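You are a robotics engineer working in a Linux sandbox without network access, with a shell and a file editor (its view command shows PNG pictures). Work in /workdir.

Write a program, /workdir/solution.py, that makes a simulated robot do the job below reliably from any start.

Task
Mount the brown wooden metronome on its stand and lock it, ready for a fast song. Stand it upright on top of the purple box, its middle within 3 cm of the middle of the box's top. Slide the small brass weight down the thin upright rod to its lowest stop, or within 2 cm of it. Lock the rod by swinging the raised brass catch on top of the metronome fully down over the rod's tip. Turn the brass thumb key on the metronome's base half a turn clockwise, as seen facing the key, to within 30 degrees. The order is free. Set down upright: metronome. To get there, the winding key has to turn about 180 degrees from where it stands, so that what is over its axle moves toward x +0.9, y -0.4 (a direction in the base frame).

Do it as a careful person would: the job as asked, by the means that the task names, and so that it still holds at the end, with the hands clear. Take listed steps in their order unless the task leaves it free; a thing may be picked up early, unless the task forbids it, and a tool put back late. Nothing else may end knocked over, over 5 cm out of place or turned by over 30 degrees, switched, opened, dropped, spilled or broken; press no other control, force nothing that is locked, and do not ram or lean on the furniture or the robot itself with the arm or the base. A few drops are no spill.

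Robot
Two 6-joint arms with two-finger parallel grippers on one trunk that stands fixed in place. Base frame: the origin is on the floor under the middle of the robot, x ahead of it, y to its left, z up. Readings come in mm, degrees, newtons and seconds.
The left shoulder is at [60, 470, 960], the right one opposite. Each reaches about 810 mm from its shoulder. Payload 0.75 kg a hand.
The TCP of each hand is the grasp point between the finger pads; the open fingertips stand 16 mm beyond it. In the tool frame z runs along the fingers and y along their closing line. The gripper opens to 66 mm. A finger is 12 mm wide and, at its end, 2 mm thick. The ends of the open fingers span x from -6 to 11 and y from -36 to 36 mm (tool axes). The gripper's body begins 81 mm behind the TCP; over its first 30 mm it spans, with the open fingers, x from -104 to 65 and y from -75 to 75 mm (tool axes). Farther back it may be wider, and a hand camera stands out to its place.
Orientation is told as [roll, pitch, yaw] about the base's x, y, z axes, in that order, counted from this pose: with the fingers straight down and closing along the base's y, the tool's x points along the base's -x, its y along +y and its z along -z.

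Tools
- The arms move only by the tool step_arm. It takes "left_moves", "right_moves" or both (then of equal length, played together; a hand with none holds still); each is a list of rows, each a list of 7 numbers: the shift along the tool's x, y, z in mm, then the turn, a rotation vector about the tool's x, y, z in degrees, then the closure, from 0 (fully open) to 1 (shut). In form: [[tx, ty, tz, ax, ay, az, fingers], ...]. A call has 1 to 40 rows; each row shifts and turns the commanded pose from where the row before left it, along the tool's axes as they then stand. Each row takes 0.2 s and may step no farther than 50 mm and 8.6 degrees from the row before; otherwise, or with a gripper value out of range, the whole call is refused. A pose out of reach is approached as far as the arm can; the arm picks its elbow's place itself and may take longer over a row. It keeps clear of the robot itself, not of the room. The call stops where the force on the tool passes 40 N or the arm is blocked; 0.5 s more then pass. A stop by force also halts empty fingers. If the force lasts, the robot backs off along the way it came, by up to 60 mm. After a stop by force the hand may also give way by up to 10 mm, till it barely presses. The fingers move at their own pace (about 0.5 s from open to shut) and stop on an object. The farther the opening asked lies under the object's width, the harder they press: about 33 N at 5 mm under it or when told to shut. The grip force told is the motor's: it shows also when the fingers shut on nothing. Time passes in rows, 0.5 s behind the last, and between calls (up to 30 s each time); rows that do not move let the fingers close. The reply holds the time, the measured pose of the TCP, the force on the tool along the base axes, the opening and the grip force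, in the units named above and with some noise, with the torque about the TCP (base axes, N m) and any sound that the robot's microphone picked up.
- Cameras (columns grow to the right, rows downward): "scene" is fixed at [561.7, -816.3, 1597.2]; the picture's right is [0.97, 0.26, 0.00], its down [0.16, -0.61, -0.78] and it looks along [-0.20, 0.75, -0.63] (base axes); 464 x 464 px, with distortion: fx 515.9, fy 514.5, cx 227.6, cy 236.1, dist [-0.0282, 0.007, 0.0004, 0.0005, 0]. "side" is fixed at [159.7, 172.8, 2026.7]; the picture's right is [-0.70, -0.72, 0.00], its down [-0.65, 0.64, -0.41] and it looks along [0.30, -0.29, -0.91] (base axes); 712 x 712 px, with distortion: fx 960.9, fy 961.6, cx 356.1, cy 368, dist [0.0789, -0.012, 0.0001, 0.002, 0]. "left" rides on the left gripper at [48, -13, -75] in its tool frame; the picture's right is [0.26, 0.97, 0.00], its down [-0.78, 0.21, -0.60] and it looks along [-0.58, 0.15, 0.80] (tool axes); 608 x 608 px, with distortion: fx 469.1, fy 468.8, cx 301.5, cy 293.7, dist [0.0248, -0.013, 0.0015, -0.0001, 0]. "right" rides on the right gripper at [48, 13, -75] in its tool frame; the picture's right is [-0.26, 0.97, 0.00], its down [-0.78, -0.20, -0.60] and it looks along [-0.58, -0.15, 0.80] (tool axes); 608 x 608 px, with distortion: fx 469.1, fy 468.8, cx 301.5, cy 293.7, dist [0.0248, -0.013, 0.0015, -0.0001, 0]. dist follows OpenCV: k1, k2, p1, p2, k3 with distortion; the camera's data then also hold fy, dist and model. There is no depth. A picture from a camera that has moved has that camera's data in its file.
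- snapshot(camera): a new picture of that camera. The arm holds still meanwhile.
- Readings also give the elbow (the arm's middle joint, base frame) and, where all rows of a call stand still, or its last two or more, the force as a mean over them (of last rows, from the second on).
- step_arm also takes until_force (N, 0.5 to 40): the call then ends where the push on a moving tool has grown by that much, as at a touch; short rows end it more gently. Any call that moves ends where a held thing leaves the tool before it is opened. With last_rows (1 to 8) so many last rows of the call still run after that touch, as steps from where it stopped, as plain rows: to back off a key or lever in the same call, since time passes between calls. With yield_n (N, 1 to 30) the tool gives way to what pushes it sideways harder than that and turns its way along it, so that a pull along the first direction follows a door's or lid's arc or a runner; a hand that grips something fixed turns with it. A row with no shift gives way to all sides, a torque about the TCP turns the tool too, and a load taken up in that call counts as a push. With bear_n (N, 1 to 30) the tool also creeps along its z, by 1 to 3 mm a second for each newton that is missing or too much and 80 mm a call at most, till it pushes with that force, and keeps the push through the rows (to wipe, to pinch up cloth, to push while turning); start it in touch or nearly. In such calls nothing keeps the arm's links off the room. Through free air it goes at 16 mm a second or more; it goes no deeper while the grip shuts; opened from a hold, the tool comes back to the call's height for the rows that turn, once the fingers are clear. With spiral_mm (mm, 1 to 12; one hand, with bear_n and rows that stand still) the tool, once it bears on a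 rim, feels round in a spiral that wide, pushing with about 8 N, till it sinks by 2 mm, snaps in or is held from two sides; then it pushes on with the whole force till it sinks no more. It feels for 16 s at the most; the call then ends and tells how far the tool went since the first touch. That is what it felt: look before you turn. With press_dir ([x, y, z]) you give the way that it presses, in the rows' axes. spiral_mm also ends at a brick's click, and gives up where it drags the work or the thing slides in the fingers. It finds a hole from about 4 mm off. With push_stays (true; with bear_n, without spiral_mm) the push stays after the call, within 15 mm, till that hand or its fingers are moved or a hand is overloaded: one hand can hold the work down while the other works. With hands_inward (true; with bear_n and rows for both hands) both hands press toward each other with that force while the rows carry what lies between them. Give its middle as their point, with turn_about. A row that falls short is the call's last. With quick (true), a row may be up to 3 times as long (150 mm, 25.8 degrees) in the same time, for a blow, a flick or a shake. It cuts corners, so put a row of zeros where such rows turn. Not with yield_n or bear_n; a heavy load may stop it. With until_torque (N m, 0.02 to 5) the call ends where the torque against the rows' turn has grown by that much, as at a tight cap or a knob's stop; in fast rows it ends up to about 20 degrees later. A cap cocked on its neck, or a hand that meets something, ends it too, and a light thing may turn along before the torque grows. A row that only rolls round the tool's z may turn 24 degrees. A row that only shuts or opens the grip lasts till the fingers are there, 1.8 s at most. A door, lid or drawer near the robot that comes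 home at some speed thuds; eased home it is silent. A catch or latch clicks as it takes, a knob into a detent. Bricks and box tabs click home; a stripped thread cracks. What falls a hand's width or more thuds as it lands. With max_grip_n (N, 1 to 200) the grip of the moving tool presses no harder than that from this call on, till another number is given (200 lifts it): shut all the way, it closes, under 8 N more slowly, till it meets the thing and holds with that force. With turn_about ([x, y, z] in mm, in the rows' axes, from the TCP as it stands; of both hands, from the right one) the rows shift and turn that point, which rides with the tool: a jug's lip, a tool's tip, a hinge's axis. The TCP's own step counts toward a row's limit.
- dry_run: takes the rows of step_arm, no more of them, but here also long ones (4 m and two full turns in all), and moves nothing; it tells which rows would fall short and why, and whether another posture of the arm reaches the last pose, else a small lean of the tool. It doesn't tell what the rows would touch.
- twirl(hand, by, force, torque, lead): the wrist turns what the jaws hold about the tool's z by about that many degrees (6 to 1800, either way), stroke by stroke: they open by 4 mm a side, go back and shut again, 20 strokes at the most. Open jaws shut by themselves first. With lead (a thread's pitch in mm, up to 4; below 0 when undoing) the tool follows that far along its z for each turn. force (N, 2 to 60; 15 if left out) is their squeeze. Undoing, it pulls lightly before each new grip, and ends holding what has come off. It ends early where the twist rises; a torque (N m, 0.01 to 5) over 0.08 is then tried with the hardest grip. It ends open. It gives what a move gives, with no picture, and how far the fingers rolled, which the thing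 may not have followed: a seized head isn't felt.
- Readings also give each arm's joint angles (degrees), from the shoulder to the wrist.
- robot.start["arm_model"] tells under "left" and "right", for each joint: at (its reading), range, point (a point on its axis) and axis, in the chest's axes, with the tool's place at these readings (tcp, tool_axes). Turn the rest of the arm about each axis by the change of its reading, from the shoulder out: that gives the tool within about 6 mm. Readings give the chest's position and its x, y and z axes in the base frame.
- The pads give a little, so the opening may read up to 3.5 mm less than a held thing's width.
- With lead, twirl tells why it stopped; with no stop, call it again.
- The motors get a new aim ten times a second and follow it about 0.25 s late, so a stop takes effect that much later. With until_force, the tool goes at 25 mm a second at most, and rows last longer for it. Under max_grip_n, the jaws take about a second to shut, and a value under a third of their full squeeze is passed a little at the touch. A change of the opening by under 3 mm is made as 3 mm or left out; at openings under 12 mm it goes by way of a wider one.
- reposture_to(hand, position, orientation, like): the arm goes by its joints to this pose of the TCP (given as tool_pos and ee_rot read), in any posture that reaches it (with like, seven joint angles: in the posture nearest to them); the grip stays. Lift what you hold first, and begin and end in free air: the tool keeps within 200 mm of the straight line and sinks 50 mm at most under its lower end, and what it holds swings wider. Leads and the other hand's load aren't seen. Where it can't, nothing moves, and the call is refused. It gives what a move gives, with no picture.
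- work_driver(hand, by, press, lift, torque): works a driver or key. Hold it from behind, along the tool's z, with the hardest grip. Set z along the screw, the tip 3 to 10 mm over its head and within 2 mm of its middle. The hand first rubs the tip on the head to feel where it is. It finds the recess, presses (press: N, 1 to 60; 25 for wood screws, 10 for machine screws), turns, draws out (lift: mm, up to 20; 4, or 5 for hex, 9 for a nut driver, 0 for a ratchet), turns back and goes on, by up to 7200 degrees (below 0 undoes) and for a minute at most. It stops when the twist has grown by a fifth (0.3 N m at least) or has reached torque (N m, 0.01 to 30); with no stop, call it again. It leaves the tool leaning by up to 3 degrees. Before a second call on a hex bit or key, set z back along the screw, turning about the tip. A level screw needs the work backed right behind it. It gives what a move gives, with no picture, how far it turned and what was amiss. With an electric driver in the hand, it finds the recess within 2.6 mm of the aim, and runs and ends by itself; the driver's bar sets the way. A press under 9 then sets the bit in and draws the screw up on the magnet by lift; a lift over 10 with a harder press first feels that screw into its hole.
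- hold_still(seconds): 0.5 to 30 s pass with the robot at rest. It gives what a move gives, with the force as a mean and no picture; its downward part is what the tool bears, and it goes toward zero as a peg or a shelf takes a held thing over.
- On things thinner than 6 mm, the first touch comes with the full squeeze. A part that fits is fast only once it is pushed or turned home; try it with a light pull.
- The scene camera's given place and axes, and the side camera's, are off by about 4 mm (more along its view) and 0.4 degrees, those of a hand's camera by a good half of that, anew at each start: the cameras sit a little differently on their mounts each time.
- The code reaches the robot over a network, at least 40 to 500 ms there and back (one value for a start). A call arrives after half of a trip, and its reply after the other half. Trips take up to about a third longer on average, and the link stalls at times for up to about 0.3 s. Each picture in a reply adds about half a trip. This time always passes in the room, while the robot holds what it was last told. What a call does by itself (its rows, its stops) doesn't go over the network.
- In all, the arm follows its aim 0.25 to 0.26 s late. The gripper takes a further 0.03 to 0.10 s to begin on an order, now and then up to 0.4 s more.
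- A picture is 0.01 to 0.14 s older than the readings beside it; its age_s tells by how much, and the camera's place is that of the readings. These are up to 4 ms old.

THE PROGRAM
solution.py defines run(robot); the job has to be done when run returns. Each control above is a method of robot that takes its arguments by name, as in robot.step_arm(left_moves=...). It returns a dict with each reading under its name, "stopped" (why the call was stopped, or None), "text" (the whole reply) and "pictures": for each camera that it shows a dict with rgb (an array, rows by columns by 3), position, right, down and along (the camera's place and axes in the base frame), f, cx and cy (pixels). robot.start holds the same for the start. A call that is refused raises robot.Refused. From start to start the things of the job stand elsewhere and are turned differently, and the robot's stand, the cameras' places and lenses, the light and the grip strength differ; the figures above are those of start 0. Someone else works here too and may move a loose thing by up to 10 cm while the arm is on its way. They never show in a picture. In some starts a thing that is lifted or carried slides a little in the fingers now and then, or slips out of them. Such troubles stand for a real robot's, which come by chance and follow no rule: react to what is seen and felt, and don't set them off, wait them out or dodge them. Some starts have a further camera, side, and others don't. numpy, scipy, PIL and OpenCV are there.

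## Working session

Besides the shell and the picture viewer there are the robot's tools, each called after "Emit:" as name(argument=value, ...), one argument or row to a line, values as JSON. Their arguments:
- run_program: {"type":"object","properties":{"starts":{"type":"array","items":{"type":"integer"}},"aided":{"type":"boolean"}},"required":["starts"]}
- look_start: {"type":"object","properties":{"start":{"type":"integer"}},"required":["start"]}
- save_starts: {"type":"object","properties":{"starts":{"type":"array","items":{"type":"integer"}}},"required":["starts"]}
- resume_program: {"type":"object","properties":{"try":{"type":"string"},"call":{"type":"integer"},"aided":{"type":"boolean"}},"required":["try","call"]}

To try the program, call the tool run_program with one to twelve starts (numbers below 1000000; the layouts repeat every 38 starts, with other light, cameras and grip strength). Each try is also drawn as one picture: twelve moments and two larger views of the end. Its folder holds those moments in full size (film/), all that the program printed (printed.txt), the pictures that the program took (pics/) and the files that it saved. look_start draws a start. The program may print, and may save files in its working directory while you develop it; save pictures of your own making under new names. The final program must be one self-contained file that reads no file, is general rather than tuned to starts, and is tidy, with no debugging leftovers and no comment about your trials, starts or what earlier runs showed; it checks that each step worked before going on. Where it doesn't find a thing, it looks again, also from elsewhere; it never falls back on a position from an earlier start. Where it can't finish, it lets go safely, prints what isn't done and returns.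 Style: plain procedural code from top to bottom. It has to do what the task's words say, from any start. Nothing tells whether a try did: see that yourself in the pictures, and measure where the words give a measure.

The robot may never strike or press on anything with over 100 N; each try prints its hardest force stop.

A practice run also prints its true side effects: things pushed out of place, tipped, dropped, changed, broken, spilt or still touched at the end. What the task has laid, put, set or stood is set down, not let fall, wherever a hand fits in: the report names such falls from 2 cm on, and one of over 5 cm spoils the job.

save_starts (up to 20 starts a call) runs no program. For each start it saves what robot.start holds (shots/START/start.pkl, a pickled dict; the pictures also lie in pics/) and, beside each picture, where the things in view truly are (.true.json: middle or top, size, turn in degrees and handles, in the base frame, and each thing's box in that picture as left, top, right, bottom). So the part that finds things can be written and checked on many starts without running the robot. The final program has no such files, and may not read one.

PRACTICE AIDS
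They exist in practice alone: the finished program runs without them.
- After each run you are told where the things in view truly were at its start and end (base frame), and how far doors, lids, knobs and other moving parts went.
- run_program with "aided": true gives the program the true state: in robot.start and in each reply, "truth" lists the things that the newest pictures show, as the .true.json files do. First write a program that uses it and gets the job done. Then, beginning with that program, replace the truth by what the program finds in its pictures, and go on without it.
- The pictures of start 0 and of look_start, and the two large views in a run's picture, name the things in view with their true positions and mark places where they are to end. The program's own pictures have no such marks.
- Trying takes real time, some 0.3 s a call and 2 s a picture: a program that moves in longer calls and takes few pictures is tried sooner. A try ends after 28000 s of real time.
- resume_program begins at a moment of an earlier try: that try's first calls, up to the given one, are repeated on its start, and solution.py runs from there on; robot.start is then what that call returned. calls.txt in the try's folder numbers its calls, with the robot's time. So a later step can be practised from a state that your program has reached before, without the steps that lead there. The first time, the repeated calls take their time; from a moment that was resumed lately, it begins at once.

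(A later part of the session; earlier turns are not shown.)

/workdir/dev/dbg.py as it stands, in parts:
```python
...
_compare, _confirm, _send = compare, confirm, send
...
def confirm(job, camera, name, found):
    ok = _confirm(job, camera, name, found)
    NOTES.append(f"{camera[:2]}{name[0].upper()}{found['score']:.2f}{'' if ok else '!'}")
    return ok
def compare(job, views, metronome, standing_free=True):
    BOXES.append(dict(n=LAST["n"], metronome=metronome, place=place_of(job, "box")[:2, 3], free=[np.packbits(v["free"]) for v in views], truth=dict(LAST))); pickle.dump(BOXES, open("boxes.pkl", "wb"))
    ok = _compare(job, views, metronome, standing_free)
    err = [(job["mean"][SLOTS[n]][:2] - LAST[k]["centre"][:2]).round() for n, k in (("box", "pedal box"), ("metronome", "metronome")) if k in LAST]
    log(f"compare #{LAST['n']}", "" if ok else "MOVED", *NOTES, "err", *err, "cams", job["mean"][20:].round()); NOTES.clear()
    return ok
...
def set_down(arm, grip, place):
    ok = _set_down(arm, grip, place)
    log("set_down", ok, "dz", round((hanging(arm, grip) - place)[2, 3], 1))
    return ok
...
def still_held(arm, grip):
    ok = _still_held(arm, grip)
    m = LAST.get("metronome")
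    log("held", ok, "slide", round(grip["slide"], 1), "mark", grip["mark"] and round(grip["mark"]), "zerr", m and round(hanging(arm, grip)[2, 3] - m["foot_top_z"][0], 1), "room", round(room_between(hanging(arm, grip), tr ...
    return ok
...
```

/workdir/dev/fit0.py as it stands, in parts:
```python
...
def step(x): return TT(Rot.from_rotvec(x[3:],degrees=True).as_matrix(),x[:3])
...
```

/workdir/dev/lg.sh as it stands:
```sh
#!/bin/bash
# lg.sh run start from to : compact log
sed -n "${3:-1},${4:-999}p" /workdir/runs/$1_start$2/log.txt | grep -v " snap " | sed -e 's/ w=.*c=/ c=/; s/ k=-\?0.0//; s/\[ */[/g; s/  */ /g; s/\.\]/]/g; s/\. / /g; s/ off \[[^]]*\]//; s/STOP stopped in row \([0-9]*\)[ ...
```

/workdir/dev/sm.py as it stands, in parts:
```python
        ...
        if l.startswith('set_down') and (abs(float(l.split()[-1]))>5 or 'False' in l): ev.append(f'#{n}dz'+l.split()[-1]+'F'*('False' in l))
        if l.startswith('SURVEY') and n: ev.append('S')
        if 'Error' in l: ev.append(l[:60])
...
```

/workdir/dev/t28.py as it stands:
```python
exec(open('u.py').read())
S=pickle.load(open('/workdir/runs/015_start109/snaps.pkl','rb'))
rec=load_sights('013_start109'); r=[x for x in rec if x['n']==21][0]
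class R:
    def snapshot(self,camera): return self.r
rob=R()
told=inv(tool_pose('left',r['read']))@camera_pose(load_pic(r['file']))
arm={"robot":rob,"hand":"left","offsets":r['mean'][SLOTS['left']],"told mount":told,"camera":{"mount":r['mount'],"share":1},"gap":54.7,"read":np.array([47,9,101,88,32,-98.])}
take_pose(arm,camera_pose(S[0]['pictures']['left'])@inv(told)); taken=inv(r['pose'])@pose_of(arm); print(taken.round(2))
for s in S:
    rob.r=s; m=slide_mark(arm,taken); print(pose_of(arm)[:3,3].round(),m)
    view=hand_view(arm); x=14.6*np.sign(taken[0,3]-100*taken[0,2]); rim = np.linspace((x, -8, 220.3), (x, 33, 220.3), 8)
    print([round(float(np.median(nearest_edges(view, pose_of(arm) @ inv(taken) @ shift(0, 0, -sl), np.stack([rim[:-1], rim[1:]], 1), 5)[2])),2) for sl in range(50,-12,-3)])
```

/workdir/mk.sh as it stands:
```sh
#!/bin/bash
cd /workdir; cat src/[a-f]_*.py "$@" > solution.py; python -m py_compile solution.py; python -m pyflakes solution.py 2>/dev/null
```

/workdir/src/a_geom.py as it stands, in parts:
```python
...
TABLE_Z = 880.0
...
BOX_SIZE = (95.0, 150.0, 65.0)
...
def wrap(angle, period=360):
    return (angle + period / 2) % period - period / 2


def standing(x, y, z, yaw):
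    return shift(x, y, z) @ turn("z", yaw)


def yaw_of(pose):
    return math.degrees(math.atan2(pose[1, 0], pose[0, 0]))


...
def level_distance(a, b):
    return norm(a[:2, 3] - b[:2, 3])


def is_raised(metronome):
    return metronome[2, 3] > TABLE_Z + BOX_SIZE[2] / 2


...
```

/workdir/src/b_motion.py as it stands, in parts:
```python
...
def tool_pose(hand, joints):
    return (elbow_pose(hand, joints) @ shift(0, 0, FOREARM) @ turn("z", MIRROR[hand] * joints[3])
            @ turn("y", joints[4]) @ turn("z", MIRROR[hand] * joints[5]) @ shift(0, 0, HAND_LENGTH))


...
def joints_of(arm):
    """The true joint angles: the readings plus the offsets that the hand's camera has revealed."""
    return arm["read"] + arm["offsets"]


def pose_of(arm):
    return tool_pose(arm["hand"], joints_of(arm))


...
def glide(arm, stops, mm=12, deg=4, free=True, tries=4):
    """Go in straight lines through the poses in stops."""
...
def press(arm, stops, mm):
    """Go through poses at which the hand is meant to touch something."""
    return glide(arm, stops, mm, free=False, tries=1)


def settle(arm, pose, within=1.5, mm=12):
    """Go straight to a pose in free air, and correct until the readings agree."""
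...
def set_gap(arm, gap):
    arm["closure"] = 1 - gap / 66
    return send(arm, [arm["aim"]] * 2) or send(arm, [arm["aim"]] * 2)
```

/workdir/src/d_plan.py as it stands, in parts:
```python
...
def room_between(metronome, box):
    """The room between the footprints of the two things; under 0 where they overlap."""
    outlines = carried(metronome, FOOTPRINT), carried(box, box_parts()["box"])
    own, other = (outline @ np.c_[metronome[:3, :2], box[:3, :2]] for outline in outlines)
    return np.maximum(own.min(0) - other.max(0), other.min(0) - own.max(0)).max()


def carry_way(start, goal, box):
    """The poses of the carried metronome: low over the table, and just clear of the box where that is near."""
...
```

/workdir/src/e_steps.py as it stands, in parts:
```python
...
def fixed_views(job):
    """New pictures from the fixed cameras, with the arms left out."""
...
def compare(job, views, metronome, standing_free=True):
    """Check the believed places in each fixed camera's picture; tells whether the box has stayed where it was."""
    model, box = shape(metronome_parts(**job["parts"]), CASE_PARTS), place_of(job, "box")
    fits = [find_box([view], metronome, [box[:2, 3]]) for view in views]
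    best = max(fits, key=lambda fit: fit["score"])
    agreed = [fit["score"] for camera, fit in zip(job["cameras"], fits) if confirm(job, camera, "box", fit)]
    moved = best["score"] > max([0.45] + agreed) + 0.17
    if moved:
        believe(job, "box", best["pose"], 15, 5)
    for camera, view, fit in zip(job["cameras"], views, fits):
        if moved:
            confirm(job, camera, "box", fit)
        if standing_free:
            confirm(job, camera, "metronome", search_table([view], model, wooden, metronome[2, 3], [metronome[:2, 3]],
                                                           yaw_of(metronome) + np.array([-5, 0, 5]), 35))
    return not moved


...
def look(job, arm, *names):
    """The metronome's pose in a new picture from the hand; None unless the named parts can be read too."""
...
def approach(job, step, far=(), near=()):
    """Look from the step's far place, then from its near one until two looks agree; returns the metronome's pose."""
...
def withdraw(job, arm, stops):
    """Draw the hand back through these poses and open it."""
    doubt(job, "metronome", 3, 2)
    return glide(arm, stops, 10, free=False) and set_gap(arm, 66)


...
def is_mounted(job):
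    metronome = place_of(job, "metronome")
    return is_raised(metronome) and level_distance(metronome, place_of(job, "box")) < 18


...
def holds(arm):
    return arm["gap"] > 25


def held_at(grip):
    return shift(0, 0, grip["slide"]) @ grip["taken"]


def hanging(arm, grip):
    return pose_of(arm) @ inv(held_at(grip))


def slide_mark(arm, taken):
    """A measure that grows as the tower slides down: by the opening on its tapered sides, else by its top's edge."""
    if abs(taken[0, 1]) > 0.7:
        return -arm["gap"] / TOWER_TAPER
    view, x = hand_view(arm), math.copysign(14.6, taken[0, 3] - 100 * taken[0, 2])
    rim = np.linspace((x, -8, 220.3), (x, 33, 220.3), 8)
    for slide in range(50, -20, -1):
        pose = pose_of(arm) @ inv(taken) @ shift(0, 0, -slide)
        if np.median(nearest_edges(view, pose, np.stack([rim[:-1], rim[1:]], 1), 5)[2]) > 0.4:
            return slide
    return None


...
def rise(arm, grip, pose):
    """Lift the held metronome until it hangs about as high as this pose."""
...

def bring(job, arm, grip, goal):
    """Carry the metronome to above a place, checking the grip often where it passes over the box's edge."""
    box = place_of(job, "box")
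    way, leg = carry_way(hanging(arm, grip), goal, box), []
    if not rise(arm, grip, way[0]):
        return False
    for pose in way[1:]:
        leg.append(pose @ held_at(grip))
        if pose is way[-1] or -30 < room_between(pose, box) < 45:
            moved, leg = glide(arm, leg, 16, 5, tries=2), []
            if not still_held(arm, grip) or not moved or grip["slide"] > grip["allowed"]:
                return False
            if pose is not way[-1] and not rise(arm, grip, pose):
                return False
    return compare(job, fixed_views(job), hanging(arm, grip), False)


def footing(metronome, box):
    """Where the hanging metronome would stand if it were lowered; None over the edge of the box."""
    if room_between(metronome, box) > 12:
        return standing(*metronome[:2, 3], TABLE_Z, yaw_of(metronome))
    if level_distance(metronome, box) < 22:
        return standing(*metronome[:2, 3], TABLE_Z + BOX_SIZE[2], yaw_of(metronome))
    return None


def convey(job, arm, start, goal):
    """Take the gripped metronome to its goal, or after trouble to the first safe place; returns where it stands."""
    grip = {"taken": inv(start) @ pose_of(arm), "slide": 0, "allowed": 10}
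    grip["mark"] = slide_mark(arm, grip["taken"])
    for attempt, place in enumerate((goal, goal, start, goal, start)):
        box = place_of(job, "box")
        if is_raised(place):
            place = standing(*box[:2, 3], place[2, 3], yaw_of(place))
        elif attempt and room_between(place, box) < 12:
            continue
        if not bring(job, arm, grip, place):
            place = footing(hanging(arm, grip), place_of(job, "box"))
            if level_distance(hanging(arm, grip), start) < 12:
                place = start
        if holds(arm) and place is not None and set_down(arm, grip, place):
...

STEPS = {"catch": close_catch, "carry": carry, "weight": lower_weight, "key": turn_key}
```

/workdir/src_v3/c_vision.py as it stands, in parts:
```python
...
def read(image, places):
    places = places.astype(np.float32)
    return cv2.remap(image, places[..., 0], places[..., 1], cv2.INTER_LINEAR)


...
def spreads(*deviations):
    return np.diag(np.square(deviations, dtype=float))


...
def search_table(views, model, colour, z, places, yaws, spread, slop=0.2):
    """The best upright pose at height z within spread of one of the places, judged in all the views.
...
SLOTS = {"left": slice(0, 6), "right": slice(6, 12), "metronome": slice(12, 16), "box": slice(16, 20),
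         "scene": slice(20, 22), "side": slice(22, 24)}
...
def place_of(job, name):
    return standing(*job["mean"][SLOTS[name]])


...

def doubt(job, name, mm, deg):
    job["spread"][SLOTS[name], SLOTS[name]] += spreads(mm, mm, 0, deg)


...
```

```bash
cd /workdir && sed -i 's/\[2\]) > 0.4:/[2]) > 0.75:/; s/for slide in range(50, -20, -1):/for slide in range(50, -8, -1):/' src/e_steps.py && ./mk.sh dev/dbg.py && (cd dev; python t28.py | grep -v "^\[0") && python - <<'EOF'
s=open('/workdir/dev/sm.py').read()
s=s.replace("""        if l.startswith('SURVEY')""","""        if l.startswith('held') and (float(l.split()[3])>4 or 'False' in l or 'mark None' in l): ev.append(f'#{n}sl'+l.split()[3]+'F'*('False' in l)+'N'*('mark None' in l))
        if l.startswith('SURVEY')""").replace("ev[:16]","ev[:22]")
open('/workdir/dev/sm.py','w').write(s)
EOF
```

```text
(no output)
```

Emit:
run_program(
  starts=[82,85,87,88,109,111,80,101,78,103,104,95],
  aided=true,
)

```text
start 82: the program ran to its end; ended at 200 s after 101 calls; force stops 0; side effects: none; picture: runs/016_start82/film.png
truly, at the start (base frame, mm): metronome middle [524.0, -205.0, 993.0], turned 81.0 degrees; pedal box middle [544.0, 77.0, 912.0], turned 13.0 degrees; metronome weight middle [552.0, -210.0, 1033.0], slid to 45.0 (shut 0.0, open 90.0); metronome catch middle [540.0, -208.0, 1119.0], turned to 80.0 degrees (shut 0.0, open 80.0); winding key middle [590.0, -191.0, 910.0], turned to -0.0 degrees (shut 0.0, open 360.0); metronome pendulum middle [551.0, -209.0, 1018.0], turned to 0.0 degrees (shut -28.0, open 28.0)
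truly, at the end (base frame, mm): metronome middle [549.0, 73.0, 1057.0], turned -161.0 degrees; pedal box middle [544.0, 77.0, 912.0], turned 13.0 degrees; metronome weight middle [539.0, 99.0, 1053.0], slid to -0.0 (shut 0.0, open 90.0); metronome catch middle [540.0, 98.0, 1164.0], turned to -0.0 degrees (shut 0.0, open 80.0); winding key middle [504.0, 123.0, 975.0], turned to 179.8 degrees (shut 0.0, open 360.0); metronome pendulum middle [539.0, 98.0, 1083.0], turned to 0.4 degrees (shut -28.0, open 28.0)
truly, parts that move: metronome weight slides from 0 (shut) to 90 (open) mm: 45 at the start, -0 to 45 on the way, -0 at the end; metronome catch turns from 0 (shut) to 80 (open) degrees: 80 at the start, -0 to 80 on the way, -0 at the end; winding key turns from 0 (shut) to 360 (open) degrees: -0 at the start, -0 to 179.8 on the way, 179.8 at the end; metronome pendulum turns from -28 (shut) to 28 (open) degrees: 0 at the start, -0.4 to 0.4 on the way, 0.4 at the end
Done.

start 85: the program ran to its end; ended at 201 s after 100 calls; force stops 0; side effects: none; picture: runs/016_start85/film.png
truly, at the start (base frame, mm): metronome middle [362.0, -190.0, 993.0], turned -138.0 degrees; pedal box middle [527.0, 121.0, 912.0], turned 40.0 degrees; metronome weight middle [343.0, -169.0, 1033.0], slid to 45.0 (shut 0.0, open 90.0); metronome catch middle [351.0, -178.0, 1119.0], turned to 80.0 degrees (shut 0.0, open 80.0); winding key middle [302.0, -160.0, 910.0], turned to -0.0 degrees (shut 0.0, open 360.0); metronome pendulum middle [344.0, -170.0, 1018.0], turned to 0.0 degrees (shut -28.0, open 28.0)
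truly, at the end (base frame, mm): metronome middle [530.0, 119.0, 1057.0], turned -153.0 degrees; pedal box middle [527.0, 121.0, 912.0], turned 40.0 degrees; metronome weight middle [517.0, 144.0, 1053.0], slid to -0.0 (shut 0.0, open 90.0); metronome catch middle [517.0, 143.0, 1164.0], turned to -0.0 degrees (shut 0.0, open 80.0); winding key middle [479.0, 163.0, 975.0], turned to 179.5 degrees (shut 0.0, open 360.0); metronome pendulum middle [517.0, 143.0, 1083.0], turned to 0.4 degrees (shut -28.0, open 28.0)
truly, parts that move: metronome weight slides from 0 (shut) to 90 (open) mm: 45 at the start, -0 to 45 on the way, -0 at the end; metronome catch turns from 0 (shut) to 80 (open) degrees: 80 at the start, -0 to 80 on the way, -0 at the end; winding key turns from 0 (shut) to 360 (open) degrees: -0 at the start, -0.1 to 179.5 on the way, 179.5 at the end; metronome pendulum turns from -28 (shut) to 28 (open) degrees: 0 at the start, -0.4 to 0.4 on the way, 0.4 at the end
Done.

start 87: the program ran to its end; ended at 211 s after 97 calls; force stops 0; side effects: none; picture: runs/016_start87/film.png
truly, at the start (base frame, mm): metronome middle [439.0, -131.0, 993.0], turned -145.0 degrees; pedal box middle [545.0, 57.0, 912.0], turned -41.0 degrees; metronome weight middle [423.0, -108.0, 1033.0], slid to 45.0 (shut 0.0, open 90.0); metronome catch middle [430.0, -118.0, 1119.0], turned to 80.0 degrees (shut 0.0, open 80.0); winding key middle [383.0, -95.0, 910.0], turned to -0.0 degrees (shut 0.0, open 360.0); metronome pendulum middle [423.0, -109.0, 1018.0], turned to 0.0 degrees (shut -28.0, open 28.0)
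truly, at the end (base frame, mm): metronome middle [549.0, 56.0, 1057.0], turned -116.0 degrees; pedal box middle [545.0, 57.0, 912.0], turned -41.0 degrees; metronome weight middle [524.0, 68.0, 1053.0], slid to -0.0 (shut 0.0, open 90.0); metronome catch middle [525.0, 67.0, 1164.0], turned to -0.0 degrees (shut 0.0, open 80.0); winding key middle [482.0, 60.0, 975.0], turned to 178.4 degrees (shut 0.0, open 360.0)
truly, parts that move: metronome weight slides from 0 (shut) to 90 (open) mm: 45 at the start, -0 to 45 on the way, -0 at the end; metronome catch turns from 0 (shut) to 80 (open) degrees: 80 at the start, -0 to 80 on the way, -0 at the end; winding key turns from 0 (shut) to 360 (open) degrees: -0 at the start, -0 to 178.4 on the way, 178.4 at the end; metronome pendulum turns from -28 (shut) to 28 (open) degrees: 0 at the start, -0.4 to 0.4 on the way, 0.4 at the end
Done.

start 88: the program ran to its end; ended at 265 s after 120 calls; force stops 0; side effects: none; picture: runs/016_start88/film.png
truly, at the start (base frame, mm): metronome middle [511.0, -174.0, 993.0], turned -108.0 degrees; pedal box middle [630.0, 183.0, 912.0], turned 5.0 degrees; metronome weight middle [484.0, -165.0, 1033.0], slid to 45.0 (shut 0.0, open 90.0); metronome catch middle [495.0, -169.0, 1119.0], turned to 80.0 degrees (shut 0.0, open 80.0); winding key middle [444.0, -178.0, 910.0], turned to -0.0 degrees (shut 0.0, open 360.0); metronome pendulum middle [485.0, -166.0, 1018.0], turned to 0.0 degrees (shut -28.0, open 28.0)
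truly, at the end (base frame, mm): metronome middle [629.0, 176.0, 1057.0], turned -88.0 degrees; pedal box middle [630.0, 183.0, 912.0], turned 5.0 degrees; metronome weight middle [601.0, 175.0, 1053.0], slid to -0.0 (shut 0.0, open 90.0); metronome catch middle [602.0, 175.0, 1164.0], turned to -0.0 degrees (shut 0.0, open 80.0); winding key middle [568.0, 149.0, 975.0], turned to 179.6 degrees (shut 0.0, open 360.0); metronome pendulum middle [602.0, 174.0, 1083.0], turned to 0.4 degrees (shut -28.0, open 28.0)
truly, parts that move: metronome weight slides from 0 (shut) to 90 (open) mm: 45 at the start, -0 to 45 on the way, -0 at the end; metronome catch turns from 0 (shut) to 80 (open) degrees: 80 at the start, -0 to 80 on the way, -0 at the end; winding key turns from 0 (shut) to 360 (open) degrees: -0 at the start, -0 to 179.6 on the way, 179.6 at the end; metronome pendulum turns from -28 (shut) to 28 (open) degrees: 0 at the start, -0.4 to 0.4 on the way, 0.4 at the end
The carry step did not work; looking again.
Done.

start 109: the program ran to its end; ended at 197 s after 93 calls; force stops 0; side effects: none; picture: runs/016_start109/film.png
truly, at the start (base frame, mm): metronome middle [353.0, -22.0, 993.0], turned 96.0 degrees; pedal box middle [502.0, -12.0, 912.0], turned 93.0 degrees; metronome weight middle [381.0, -19.0, 1033.0], slid to 45.0 (shut 0.0, open 90.0); metronome catch middle [369.0, -20.0, 1119.0], turned to 80.0 degrees (shut 0.0, open 80.0); winding key middle [412.0, 9.0, 910.0], turned to -0.0 degrees (shut 0.0, open 360.0)
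truly, at the end (base frame, mm): metronome middle [505.0, -15.0, 1057.0], turned -173.0 degrees; pedal box middle [502.0, -12.0, 912.0], turned 93.0 degrees; metronome weight middle [501.0, 13.0, 1053.0], slid to -0.0 (shut 0.0, open 90.0); metronome catch middle [501.0, 12.0, 1164.0], turned to -0.0 degrees (shut 0.0, open 80.0); winding key middle [472.0, 44.0, 975.0], turned to 179.0 degrees (shut 0.0, open 360.0)
truly, parts that move: metronome weight slides from 0 (shut) to 90 (open) mm: 45 at the start, -0 to 45 on the way, -0 at the end; metronome catch turns from 0 (shut) to 80 (open) degrees: 80 at the start, -0 to 80 on the way, -0 at the end; winding key turns from 0 (shut) to 360 (open) degrees: -0 at the start, -0.3 to 179 on the way, 179 at the end; metronome pendulum turns from -28 (shut) to 28 (open) degrees: 0 at the start, -0.2 to 0.4 on the way, 0.4 at the end
Done.

start 111: the program ran to its end; ended at 278 s after 137 calls; force stops 0; side effects: none; picture: runs/016_start111/film.png
truly, at the start (base frame, mm): metronome middle [464.0, -33.0, 993.0], turned 81.0 degrees; pedal box middle [616.0, 11.0, 912.0], turned 150.0 degrees; metronome weight middle [491.0, -37.0, 1033.0], slid to 45.0 (shut 0.0, open 90.0); metronome catch middle [480.0, -36.0, 1119.0], turned to 80.0 degrees (shut 0.0, open 80.0); winding key middle [529.0, -18.0, 910.0], turned to -0.0 degrees (shut 0.0, open 360.0)
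truly, at the end (base frame, mm): metronome middle [609.0, 8.0, 1057.0], turned -146.0 degrees; pedal box middle [616.0, 11.0, 912.0], turned 150.0 degrees; metronome weight middle [593.0, 31.0, 1053.0], slid to -0.0 (shut 0.0, open 90.0); metronome catch middle [594.0, 30.0, 1164.0], turned to -0.0 degrees (shut 0.0, open 80.0); winding key middle [554.0, 46.0, 975.0], turned to 179.0 degrees (shut 0.0, open 360.0)
truly, parts that move: metronome weight slides from 0 (shut) to 90 (open) mm: 45 at the start, -0 to 45 on the way, -0 at the end; metronome catch turns from 0 (shut) to 80 (open) degrees: 80 at the start, -0 to 80 on the way, -0 at the end; winding key turns from 0 (shut) to 360 (open) degrees: -0 at the start, -0 to 179 on the way, 179 at the end; metronome pendulum turns from -28 (shut) to 28 (open) degrees: 0 at the start, -0.4 to 0.4 on the way, 0.4 at the end
The metronome was not set down as planned.
The carry step did not work; looking again.
Done.

start 80: the program ran to its end; ended at 234 s after 109 calls; force stops 0; side effects: none; picture: runs/016_start80/film.png
truly, at the start (base frame, mm): metronome middle [396.0, -116.0, 993.0], turned -30.0 degrees; pedal box middle [571.0, 78.0, 912.0], turned -102.0 degrees; metronome weight middle [382.0, -140.0, 1033.0], slid to 45.0 (shut 0.0, open 90.0); metronome catch middle [388.0, -130.0, 1119.0], turned to 80.0 degrees (shut 0.0, open 80.0); winding key middle [386.0, -182.0, 910.0], turned to -0.0 degrees (shut 0.0, open 360.0); metronome pendulum middle [382.0, -139.0, 1018.0], turned to 0.0 degrees (shut -28.0, open 28.0)
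truly, at the end (base frame, mm): metronome middle [574.0, 85.0, 1057.0], turned -56.0 degrees; pedal box middle [571.0, 78.0, 912.0], turned -102.0 degrees; metronome weight middle [551.0, 69.0, 1053.0], slid to -0.0 (shut 0.0, open 90.0); metronome catch middle [552.0, 70.0, 1164.0], turned to -0.0 degrees (shut 0.0, open 80.0); winding key middle [536.0, 29.0, 975.0], turned to 180.3 degrees (shut 0.0, open 360.0)
truly, parts that move: metronome weight slides from 0 (shut) to 90 (open) mm: 45 at the start, -0 to 45 on the way, -0 at the end; metronome catch turns from 0 (shut) to 80 (open) degrees: 80 at the start, -0 to 80 on the way, -0 at the end; winding key turns from 0 (shut) to 360 (open) degrees: -0 at the start, -0.1 to 180.3 on the way, 180.3 at the end; metronome pendulum turns from -28 (shut) to 28 (open) degrees: 0 at the start, -0.3 to 0.4 on the way, 0.4 at the end
The carry step did not work; looking again.
Done.

start 101: the program ran to its end; ended at 198 s after 100 calls; force stops 0; side effects: none; picture: runs/016_start101/film.png
truly, at the start (base frame, mm): metronome middle [409.0, -66.0, 993.0], turned -42.0 degrees; pedal box middle [612.0, 41.0, 912.0], turned -12.0 degrees; metronome weight middle [390.0, -87.0, 1033.0], slid to 45.0 (shut 0.0, open 90.0); metronome catch middle [398.0, -78.0, 1119.0], turned to 80.0 degrees (shut 0.0, open 80.0); winding key middle [386.0, -129.0, 910.0], turned to -0.0 degrees (shut 0.0, open 360.0); metronome pendulum middle [391.0, -86.0, 1018.0], turned to 0.0 degrees (shut -28.0, open 28.0)
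truly, at the end (base frame, mm): metronome middle [613.0, 46.0, 1057.0], turned -116.0 degrees; pedal box middle [612.0, 41.0, 912.0], turned -12.0 degrees; metronome weight middle [587.0, 58.0, 1053.0], slid to -0.0 (shut 0.0, open 90.0); metronome catch middle [588.0, 58.0, 1164.0], turned to -0.0 degrees (shut 0.0, open 80.0); winding key middle [546.0, 51.0, 975.0], turned to 178.2 degrees (shut 0.0, open 360.0)
truly, parts that move: metronome weight slides from 0 (shut) to 90 (open) mm: 45 at the start, -0 to 45 on the way, -0 at the end; metronome catch turns from 0 (shut) to 80 (open) degrees: 80 at the start, -0 to 80 on the way, -0 at the end; winding key turns from 0 (shut) to 360 (open) degrees: -0 at the start, -0.2 to 178.2 on the way, 178.2 at the end; metronome pendulum turns from -28 (shut) to 28 (open) degrees: 0 at the start, -0.3 to 0.4 on the way, 0.4 at the end
Done.

start 78: the program ran to its end; ended at 168 s after 71 calls; force stops 0; side effects: none; picture: runs/016_start78/film.png
truly, at the start (base frame, mm): metronome middle [459.0, 6.0, 993.0], turned -99.0 degrees; pedal box middle [625.0, -15.0, 912.0], turned 19.0 degrees; metronome weight middle [431.0, 10.0, 1033.0], slid to 45.0 (shut 0.0, open 90.0); metronome catch middle [443.0, 9.0, 1119.0], turned to 80.0 degrees (shut 0.0, open 80.0); winding key middle [394.0, -9.0, 910.0], turned to -0.0 degrees (shut 0.0, open 360.0)
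truly, at the end (base frame, mm): metronome middle [627.0, -14.0, 1057.0], turned -115.0 degrees; pedal box middle [625.0, -15.0, 912.0], turned 19.0 degrees; metronome weight middle [601.0, -3.0, 1053.0], slid to -0.0 (shut 0.0, open 90.0); metronome catch middle [603.0, -3.0, 1164.0], turned to -0.0 degrees (shut 0.0, open 80.0); winding key middle [560.0, -11.0, 975.0], turned to 179.4 degrees (shut 0.0, open 360.0)
truly, parts that move: metronome weight slides from 0 (shut) to 90 (open) mm: 45 at the start, -0 to 45 on the way, -0 at the end; metronome catch turns from 0 (shut) to 80 (open) degrees: 80 at the start, -0 to 80 on the way, -0 at the end; winding key turns from 0 (shut) to 360 (open) degrees: -0 at the start, -0 to 179.4 on the way, 179.4 at the end; metronome pendulum turns from -28 (shut) to 28 (open) degrees: 0 at the start, -0.4 to 0.4 on the way, 0.4 at the end
Done.

start 103: the program ran to its end; ended at 180 s after 78 calls; force stops 0; side effects: none; picture: runs/016_start103/film.png
truly, at the start (base frame, mm): metronome middle [541.0, 50.0, 993.0], turned -39.0 degrees; pedal box middle [497.0, 204.0, 912.0], turned 91.0 degrees; metronome weight middle [523.0, 28.0, 1033.0], slid to 45.0 (shut 0.0, open 90.0); metronome catch middle [531.0, 37.0, 1119.0], turned to 80.0 degrees (shut 0.0, open 80.0); winding key middle [521.0, -14.0, 910.0], turned to -0.0 degrees (shut 0.0, open 360.0)
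truly, at the end (base frame, mm): metronome middle [497.0, 202.0, 1057.0], turned -51.0 degrees; pedal box middle [497.0, 204.0, 912.0], turned 91.0 degrees; metronome weight middle [476.0, 184.0, 1053.0], slid to -0.0 (shut 0.0, open 90.0); metronome catch middle [476.0, 185.0, 1164.0], turned to -0.0 degrees (shut 0.0, open 80.0); winding key middle [465.0, 143.0, 975.0], turned to 178.7 degrees (shut 0.0, open 360.0); metronome pendulum middle [477.0, 184.0, 1083.0], turned to 0.4 degrees (shut -28.0, open 28.0)
truly, parts that move: metronome weight slides from 0 (shut) to 90 (open) mm: 45 at the start, -0 to 45 on the way, -0 at the end; metronome catch turns from 0 (shut) to 80 (open) degrees: 80 at the start, 0 to 80 on the way, -0 at the end; winding key turns from 0 (shut) to 360 (open) degrees: -0 at the start, -0.1 to 178.7 on the way, 178.7 at the end; metronome pendulum turns from -28 (shut) to 28 (open) degrees: 0 at the start, -0.3 to 0.4 on the way, 0.4 at the end
Done.

start 104: the program ran to its end; ended at 204 s after 96 calls; force stops 0; side effects: none; picture: runs/016_start104/film.png
truly, at the start (base frame, mm): metronome middle [373.0, 37.0, 993.0], turned -137.0 degrees; pedal box middle [677.0, 83.0, 912.0], turned 167.0 degrees; metronome weight middle [354.0, 58.0, 1033.0], slid to 45.0 (shut 0.0, open 90.0); metronome catch middle [362.0, 49.0, 1119.0], turned to 80.0 degrees (shut 0.0, open 80.0); winding key middle [312.0, 66.0, 910.0], turned to -0.0 degrees (shut 0.0, open 360.0); metronome pendulum middle [355.0, 57.0, 1018.0], turned to 0.0 degrees (shut -28.0, open 28.0)
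truly, at the end (base frame, mm): metronome middle [676.0, 75.0, 1057.0], turned -109.0 degrees; pedal box middle [677.0, 83.0, 912.0], turned 167.0 degrees; metronome weight middle [650.0, 84.0, 1053.0], slid to -0.0 (shut 0.0, open 90.0); metronome catch middle [651.0, 84.0, 1164.0], turned to -0.0 degrees (shut 0.0, open 80.0); winding key middle [609.0, 72.0, 975.0], turned to 178.8 degrees (shut 0.0, open 360.0)
truly, parts that move: metronome weight slides from 0 (shut) to 90 (open) mm: 45 at the start, -0 to 45 on the way, -0 at the end; metronome catch turns from 0 (shut) to 80 (open) degrees: 80 at the start, -0 to 80 on the way, -0 at the end; winding key turns from 0 (shut) to 360 (open) degrees: -0 at the start, -0 to 178.8 on the way, 178.8 at the end; metronome pendulum turns from -28 (shut) to 28 (open) degrees: 0 at the start, -0.4 to 0.4 on the way, 0.4 at the end
Done.

start 95: the program ran to its end; ended at 282 s after 117 calls; force stops 0; side effects: none; picture: runs/016_start95/film.png
truly, at the start (base frame, mm): metronome middle [402.0, -68.0, 993.0], turned 57.0 degrees; pedal box middle [703.0, 112.0, 912.0], turned -66.0 degrees; metronome weight middle [425.0, -83.0, 1033.0], slid to 45.0 (shut 0.0, open 90.0); metronome catch middle [416.0, -77.0, 1119.0], turned to 80.0 degrees (shut 0.0, open 80.0); winding key middle [468.0, -82.0, 910.0], turned to -0.0 degrees (shut 0.0, open 360.0); metronome pendulum middle [425.0, -83.0, 1018.0], turned to -0.0 degrees (shut -28.0, open 28.0)
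truly, at the end (base frame, mm): metronome middle [705.0, 117.0, 1057.0], turned -108.0 degrees; pedal box middle [703.0, 112.0, 912.0], turned -66.0 degrees; metronome weight middle [678.0, 125.0, 1053.0], slid to -0.0 (shut 0.0, open 90.0); metronome catch middle [679.0, 125.0, 1164.0], turned to -0.0 degrees (shut 0.0, open 80.0); winding key middle [638.0, 113.0, 975.0], turned to 178.4 degrees (shut 0.0, open 360.0)
truly, parts that move: metronome weight slides from 0 (shut) to 90 (open) mm: 45 at the start, -0 to 45 on the way, -0 at the end; metronome catch turns from 0 (shut) to 80 (open) degrees: 80 at the start, -0 to 80 on the way, -0 at the end; winding key turns from 0 (shut) to 360 (open) degrees: -0 at the start, -0.1 to 178.4 on the way, 178.4 at the end; metronome pendulum turns from -28 (shut) to 28 (open) degrees: -0 at the start, -0.4 to 0.4 on the way, 0.4 at the end
Done.
```

```bash
cd /workdir; python dev/sm.py '016*' | cut -c1-260; grep -h "^held" runs/016*/log.txt | awk '{print $4, $6, $8}' | sort -k3 -n | awk '{printf "%s/%s/%s ", $1,$2,$3}' | fold -w 200 | tail -12
```

```text
016_78 L2 71 off 2 z1057  t0 w=-0.0 c=-0.0 k=179.4 p=0.4 | S
016_80 L4 109 off 8 z1057  t0 w=-0.0 c=-0.0 k=180.3 p=0.4 | S S
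016_82 L6 101 off 6 z1057  t0 w=-0.0 c=-0.0 k=179.8 p=0.4 | S
016_85 L9 100 off 4 z1057  t0 w=-0.0 c=-0.0 k=179.5 p=0.4 | S
016_87 L11 97 off 4 z1057  t0 w=-0.0 c=-0.0 k=178.4 p=0.4 | S
016_88 L12 120 off 7 z1057  t0 w=-0.0 c=-0.0 k=179.6 p=0.4 | S #52left S
016_95 L19 117 off 5 z1057  t0 w=-0.0 c=-0.0 k=178.4 p=0.4 | S
016_101 L25 100 off 5 z1057  t0 w=-0.0 c=-0.0 k=178.2 p=0.4 | S
016_103 L27 78 off 2 z1057  t0 w=-0.0 c=-0.0 k=178.7 p=0.4 | S
016_104 L28 96 off 8 z1057  t0 w=-0.0 c=-0.0 k=178.8 p=0.4 | S
016_109 L33 93 off 4 z1057  t0 w=-0.0 c=-0.0 k=179.0 p=0.4 | S
016_111 L35 137 off 8 z1057  t0 w=-0.0 c=-0.0 k=179.0 p=0.4 | S #25left S
0/3/-4.5 0/3/-3.5 0/3/-3.0 6.2/-108/-2.7 0/-109/-2.5 0/0/-2.4 0/-109/-2.2 0/-107/-2.1 3.5/-113/-2.0 0/-112/-1.9 3.5/-113/-1.9 0/-109/-1.8 3.5/-113/-1.7 6.2/-108/-1.5 0/0/-1.4 0/-109/-1.3 0/3/-1.2 0/-1
07/-1.1 0/0/-1.0 3.5/-113/-1.0 0/-109/-0.8 0/-113/-0.8 0/0/-0.8 2.1/-114/-0.7 2.1/-114/-0.7 6.2/-108/-0.6 3.0/-112/-0.5 4.4/-113/-0.5 4.4/-113/-0.5 0/2/-0.3 0/2/-0.2 0/-111/-0.1 0/2/-0.1 0/-113/-0.0 6
.2/-108/0.0 0/-107/0.1 0/-112/0.1 0/-115/0.1 0.5/-111/0.1 6.2/-108/0.1 0/-107/0.2 0/-111/0.2 0/-110/0.3 0/-112/0.5 0/-112/0.5 0/-114/0.5 0/-115/0.5 38.9/-114/0.5 0/-111/0.6 0/2/0.6 0/-110/0.7 0/-111/0
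.7 0/-112/0.7 0/-112/0.8 0/-113/0.8 0/-115/0.8 0/-112/0.9 0/-113/0.9 0/-115/0.9 0/2/0.9 0.7/-111/0.9 0/-110/1.0 0/-112/1.0 0/-113/1.0 0/2/1.0 0/-109/1.2 0/-110/1.3 0/-114/1.3 0/-114/1.4 0/-114/1.4 0/-
108/1.5 0/-114/1.5 0/-115/1.5 0/-110/1.6 0/-110/1.7 0/-114/1.8 1.9/-106/1.8 0/-110/1.9 0/-110/2.2 0/3/2.3 1.9/-106/2.3 1.9/-106/2.6 0/-111/2.7 1.9/-106/2.8 0.5/-111/2.9 1.9/-106/3.1 0/-110/4.0 0/-113/
52.8 
```

```bash
cd /workdir && sed -i 's/python -m pyflakes solution.py 2>\/dev\/null/python -m pyflakes solution.py 2>\/dev\/null; true/' mk.sh && python - <<'EOF'
s=open('/workdir/dev/sm.py').read()
s=s.replace("""        if l.startswith('SURVEY')""","""        if l.startswith('held') and (abs(float(l.split()[3])-sl)>4 or 'False' in l or 'mark None' in l): sl=float(l.split()[3]); ev.append(f'#{n}sl'+l.split()[3]+'F'*('False' in l)+'N'*('mark None' in l))
        if l.startswith('set_down'): sl=0
        if l.startswith('SURVEY')""").replace("ev[:16]","ev[:22]").replace("n=0;","n=sl=0;")
open('/workdir/dev/sm.py','w').write(s)
EOF
python dev/sm.py '016*' | grep "#"; grep -c "0.75:" solution.py; W=170 dev/lg.sh 016 80 | grep -B32 -A3 "SURVEY" | tail -38
```

```text
016_88 L12 120 off 7 z1057  t0 w=-0.0 c=-0.0 k=179.6 p=0.4 | S #52left #52sl38.9 S
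016_104 L28 96 off 8 z1057  t0 w=-0.0 c=-0.0 k=178.8 p=0.4 | S #48sl6.2
016_111 L35 137 off 8 z1057  t0 w=-0.0 c=-0.0 k=179.0 p=0.4 | S #25left #25sl0F S #47sl4.4
1
 #4 r 15r f=[12 3 5] gap=66.0 z=1080 q=[28 -28 127 36 42 -50] | M [396 -116 993] y-30 t0 B [571 78] c=80.0 p=0.0 
--
 #16 r 15r f=[-9 0 -9] gap=66.0 z=1156 q=[0 -19 91 -3 110 -2] | M [396 -116 993] y-30 t0 B [571 78] c=-0.0 p=0.0 
 #18 l 29r f=[0 1 4] gap=66.0 z=1028 q=[85 13 105 -86 50 110] | M [396 -116 993] y-30 t0 B [571 78] c=-0.0 p=0.0 
sight #19 0.78/1865 change [15.9 5.5 13.3 2.2 -1.9 -1 ] at [400 -113 880 -31]
 #20 l 9r f=[-6 15 -1] gap=66.0 z=1063 q=[74 20 89 -84 42 96] | M [396 -116 993] y-30 t0 B [571 78] c=-0.0 p=0.0 
sight #21 0.81/957 moved change [1.2 -3.5 -5.7 0.3 0.1 2.2] at [400 -117 880 -30]
 #22 l 2r f=[-2 17 -2] gap=66.0 z=1060 q=[76 22 86 -82 46 94] | M [396 -116 993] y-30 t0 B [571 78] c=-0.0 p=0.0 
sight #23 0.81/1394 change [-1.2 -0.3 -1.4 0.2 0.2 0.3] at [399 -117 880 -30]
compare #25 scB0.90 siB0.96 scM0.87 siM0.87 err [4 1] [4 -0] cams [-5 8 -3 0]
 #26 l 5r f=[-5 17 -2] gap=66.0 z=1075 q=[73 26 76 -76 44 86] | M [396 -116 993] y-30 t0 B [571 78] c=-0.0 p=0.0 
 #27 l 6r f=[-8 19 -3] gap=66.0 z=1072 q=[70 32 66 -72 43 79] | M [396 -116 993] y-30 t0 B [571 78] c=-0.0 p=0.0 
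 #28 l 2r f=[-8 18 1] gap=54.6 z=1072 q=[70 33 66 -71 43 78] | M [397 -115 993] y-31 t0 B [571 78] c=-0.0 p=0.0 
 #30 l 5r f=[1 -2 -14] gap=54.6 z=1095 q=[70 32 63 -68 44 74] | M [397 -113 1017] y-30 t1 B [571 78] c=-0.0 p=0.0 
held True slide 0 mark 3 zerr -1.2 room 140
 #32 l 11r f=[2 -3 -13] gap=54.6 z=1159 q=[53 19 71 -32 25 30] | M [470 -30 1090] y-42 t1 B [571 78] c=-0.0 p=0.1 
held True slide 0 mark 3 zerr -3.0 room 29
 #34 l 3r f=[15 -22 2] gap=54.6 z=1152 q=[49 18 72 -13 23 11] | M [487 -9 1085] y-45 t1 B [571 78] c=-0.0 p=0.0 
held True slide 0 mark 3 zerr -4.5 room 1
 #36 l 3r f=[16 -16 -1] gap=54.6 z=1153 q=[44 17 73 9 22 -13] | M [508 12 1087] y-47 t2 B [571 78] c=-0.0 p=0.0 
held True slide 0 mark 3 zerr -3.5 room -27
 #38 l 9r f=[-22 8 -12] gap=54.6 z=1153 q=[25 24 62 51 42 -60] | M [581 98 1084] y-58 t1 B [571 78] c=-0.0 p=-0.0 
held True slide 0 mark 3 zerr 2.3 room -122
compare #41 scB0.64 siB0.73 err [4 1] [-181 -214] cams [-5 8 -4 0]
 #42 l 9r f=[13 -4 9] gap=54.6 z=1128 q=[25 24 68 58 39 -68] | M [584 100 1058] y-57 t0 B [571 78] c=-0.0 p=-0.0 
 #43 l 5r f=[20 -6 12] gap=54.6 z=1127 q=[25 24 69 61 38 -70] | M [585 100 1057] y-57 t0 B [571 78] c=-0.0 p=-0.0 
 #44 l 2r f=[-11 5 0] gap=54.6 z=1128 q=[25 24 69 61 38 -70] | M [585 100 1057] y-57 t0 B [571 78] c=-0.0 p=-0.0 
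set_down True dz 1.5
 #45 l 2r f=[3 -2 5] gap=65.8 z=1125 q=[25 24 69 62 38 -71] | M [585 100 1057] y-57 t0 B [571 78] c=-0.0 p=-0.0 
 #46 l 18r f=[15 -6 0] gap=65.8 z=1087 q=[12 4 105 77 47 -97] | M [585 100 1057] y-57 t0 B [571 78] c=-0.0 p=-0.0 
 #47 l 2r f=[16 -4 -1] gap=65.8 z=1087 q=[12 4 105 77 47 -97] | M [585 100 1057] y-57 t0 B [571 78] c=-0.0 p=-0.0 
sight #48 0.80/1615 change [1 -0.5 2 -0.9 -0.3 -1.7] at [578 81 945 -62]
compare #50 scB0.80 siB0.74 scM0.81 siM0.87 err [4 -3] [2 -11] cams [-5 13 -4 5]
 #51 l 21r f=[3 -1 -8] gap=65.8 z=1158 q=[0 -18 90 -2 112 0] | M [585 100 1057] y-57 t0 B [571 78] c=-0.0 p=-0.0 
SURVEY 0.2 metronome 0.86 [585 104 945] -57 box 0.89 [571 82 880] 77 | M [585 100 1057] y-57 t0 B [571 78] c=-0.0 p=-0.0
compare #53 scB0.78 siB0.93 scM0.82 siM0.87 err [4 -3] [4 -5] cams [-4 13 -4 5]
PLAN carry:l10@-90->box[575 75]-57(0.6) weight:r10@0(0.6) key:r0@0(1.0) | M [585 100 1057] y-57 t0 B [571 78] c=-0.0 p=-0.0
 #54 l 25r f=[0 0 4] gap=65.8 z=1061 q=[10 6 113 -79 -45 60] | M [585 100 1057] y-57 t0 B [571 78] c=-0.0 p=-0.0 
```

```bash
cd /workdir && python - <<'EOF'
import re
s = open('src/c_vision.py').read()
s = s.replace('''def doubt(job, name, mm, deg):''', '''def believe_held(job, arm, held, z):
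    """Take the metronome to be where the hand holds it, at height z, as surely as the arm's joints are known."""
    poses = [tool_pose(arm["hand"], joints_of(arm) + d) @ inv(held) for d in 0.01 * np.eye(7, 6, -1)]
    places = np.array([(*pose[:2, 3], z, yaw_of(pose)) for pose in poses])
    slot, change = SLOTS["metronome"], np.eye(len(job["mean"]))
    change[slot] = 0
    change[slot, SLOTS[arm["hand"]]] = 100 * wrap(places[1:] - places[0]).T
    job["mean"][slot], job["spread"] = places[0], change @ job["spread"] @ change.T
    job["spread"][slot, slot] += spreads(5, 5, 0.7, 2.5)


def doubt(job, name, mm, deg):''')
open('src/c_vision.py', 'w').write(s)

s = open('src/e_steps.py').read()
s = s.replace('def compare(job, views, metronome, standing_free=True):', 'def compare(job, views, metronome):')
s = s.replace('''        if standing_free:
            confirm(job, camera, "metronome", search_table([view], model, wooden, metronome[2, 3], [metronome[:2, 3]],
                                                           yaw_of(metronome) + np.array([-5, 0, 5]), 35))
''', '''        confirm(job, camera, "metronome", search_table([view], model, wooden, metronome[2, 3], [metronome[:2, 3]],
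                                                       yaw_of(metronome) + np.array([-6, 0, 6]), 45))
''')
a = s.index('def bring('); b = s.index('STEPS = {')
s = s[:a] + '''def bring(job, arm, grip, goal):
    """Carry the metronome to above a place, checking the grip often where it passes over the box's edge."""
    box, here = place_of(job, "box"), hanging(arm, grip)
    if level_distance(here, goal) < 6 and abs(wrap(yaw_of(here) - yaw_of(goal))) < 10:
        return True
    way, leg = carry_way(here, goal, box), []
    if not rise(arm, grip, way[0]):
        return False
    for pose in way[1:]:
        leg.append(pose @ held_at(grip))
        if pose is way[-1] or -30 < room_between(pose, box) < 45:
            moved, leg = glide(arm, leg, 16, 5, tries=2), []
            if not still_held(arm, grip) or not moved or grip["slide"] > grip["allowed"]:
                return False
            if pose is not way[-1] and not rise(arm, grip, pose):
                return False
    return True


def deliver(job, arm, grip, goal):
    """Bring the metronome to above a place, look where it and the box now are, and make up for the difference."""
    for looked in (False, True):
        box = place_of(job, "box")
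        if is_raised(goal):
            goal = standing(*box[:2, 3], goal[2, 3], yaw_of(goal))
        elif room_between(goal, box) < 8:
            return None
        if not bring(job, arm, grip, goal):
            return None
        if not looked:
            here = hanging(arm, grip)
            believe_held(job, arm, held_at(grip), here[2, 3])
            compare(job, fixed_views(job), here)
    return goal


def footing(metronome, box, start):
    """Where the hanging metronome would stand if it were lowered; None over the edge of the box."""
    if level_distance(metronome, start) < 12:
        return start
    if room_between(metronome, box) > 12:
        return standing(*metronome[:2, 3], TABLE_Z, yaw_of(metronome))
    if level_distance(metronome, box) < 22:
        return standing(*metronome[:2, 3], TABLE_Z + BOX_SIZE[2], yaw_of(metronome))
    return None


def convey(job, arm, start, goal):
    """Take the gripped metronome to its goal, or after trouble to the first safe place; tells whether it stands."""
    grip = {"taken": inv(start) @ pose_of(arm), "slide": 0, "allowed": 10}
    grip["mark"] = slide_mark(arm, grip["taken"])
    for aim in (goal, goal, start, goal, start):
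        place = deliver(job, arm, grip, aim)
        if place is None:
            place = footing(hanging(arm, grip), place_of(job, "box"), start)
        if holds(arm) and place is not None and set_down(arm, grip, place):
            believe_held(job, arm, held_at(grip), place[2, 3])
            return True
        if not holds(arm):
            print("The metronome slipped from the hand.")
            return False
        grip["allowed"] = math.inf
    here = hanging(arm, grip)
    set_down(arm, grip, standing(*here[:2, 3], TABLE_Z, yaw_of(here)))
    return False


def carry(job, step):
    arm, way = job["arms"][step["hand"]], step["way"]
    met = approach(job, step)
    if met is None:
        return False
    if not compare(job, fixed_views(job), met):
        return glide(arm, [met @ way[0]], 15)
    job["inspected"], stands = False, False
    if settle(arm, met @ way[2]) and press(arm, [met @ way[3]], 8) and set_gap(arm, 0) and 40 < arm["gap"] < 60:
        arm["loaded"], trail = True, arm["trail"].copy()
        stands = convey(job, arm, met, step["goal"])
        arm["loaded"], arm["trail"] = False, trail
    place = place_of(job, "metronome") if stands else pose_of(arm) @ inv(way[3])
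    if not set_gap(arm, 66) or not withdraw(job, arm, [place @ pose for pose in way[2::-1]]) or not stands:
        return False
    met = look(job, arm)
    if met is None:
        return False
    compare(job, fixed_views(job), met)
    return is_mounted(job) if is_raised(step["goal"]) else level_distance(met, step["goal"]) < 40


''' + s[b:]
open('src/e_steps.py', 'w').write(s)
s = open('dev/dbg.py').read()
s = s.replace('def compare(job, views, metronome, standing_free=True):', 'def compare(job, views, metronome):').replace('_compare(job, views, metronome, standing_free)', '_compare(job, views, metronome)')
open('dev/dbg.py', 'w').write(s)
EOF
./mk.sh dev/dbg.py; grep -n '"spread"\]' src/*.py | cut -c1-140
```

```text
src/c_vision.py:337:    job["spread"][slot], job["spread"][:, slot] = 0, 0
src/c_vision.py:338:    job["spread"][slot, slot] = spreads(mm, mm, 0.7, deg)
src/c_vision.py:348:    job["mean"][slot], job["spread"] = places[0], change @ job["spread"] @ change.T
src/c_vision.py:349:    job["spread"][slot, slot] += spreads(5, 5, 0.7, 2.5)
src/c_vision.py:353:    job["spread"][SLOTS[name], SLOTS[name]] += spreads(mm, mm, 0, deg)
src/c_vision.py:362:    firmness = inv(slope @ job["spread"] @ slope.T + spreads(4.5, 4.5, 3))
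src/c_vision.py:365:    gain = job["spread"] @ slope.T @ firmness
src/c_vision.py:367:    job["spread"] -= gain @ slope @ job["spread"]
src/c_vision.py:391:        prior = job["spread"].copy()
src/c_vision.py:408:    job["spread"][:] = fit["prior"] - gain @ (fit["before"] - fit["spread"]) @ gain.T
```

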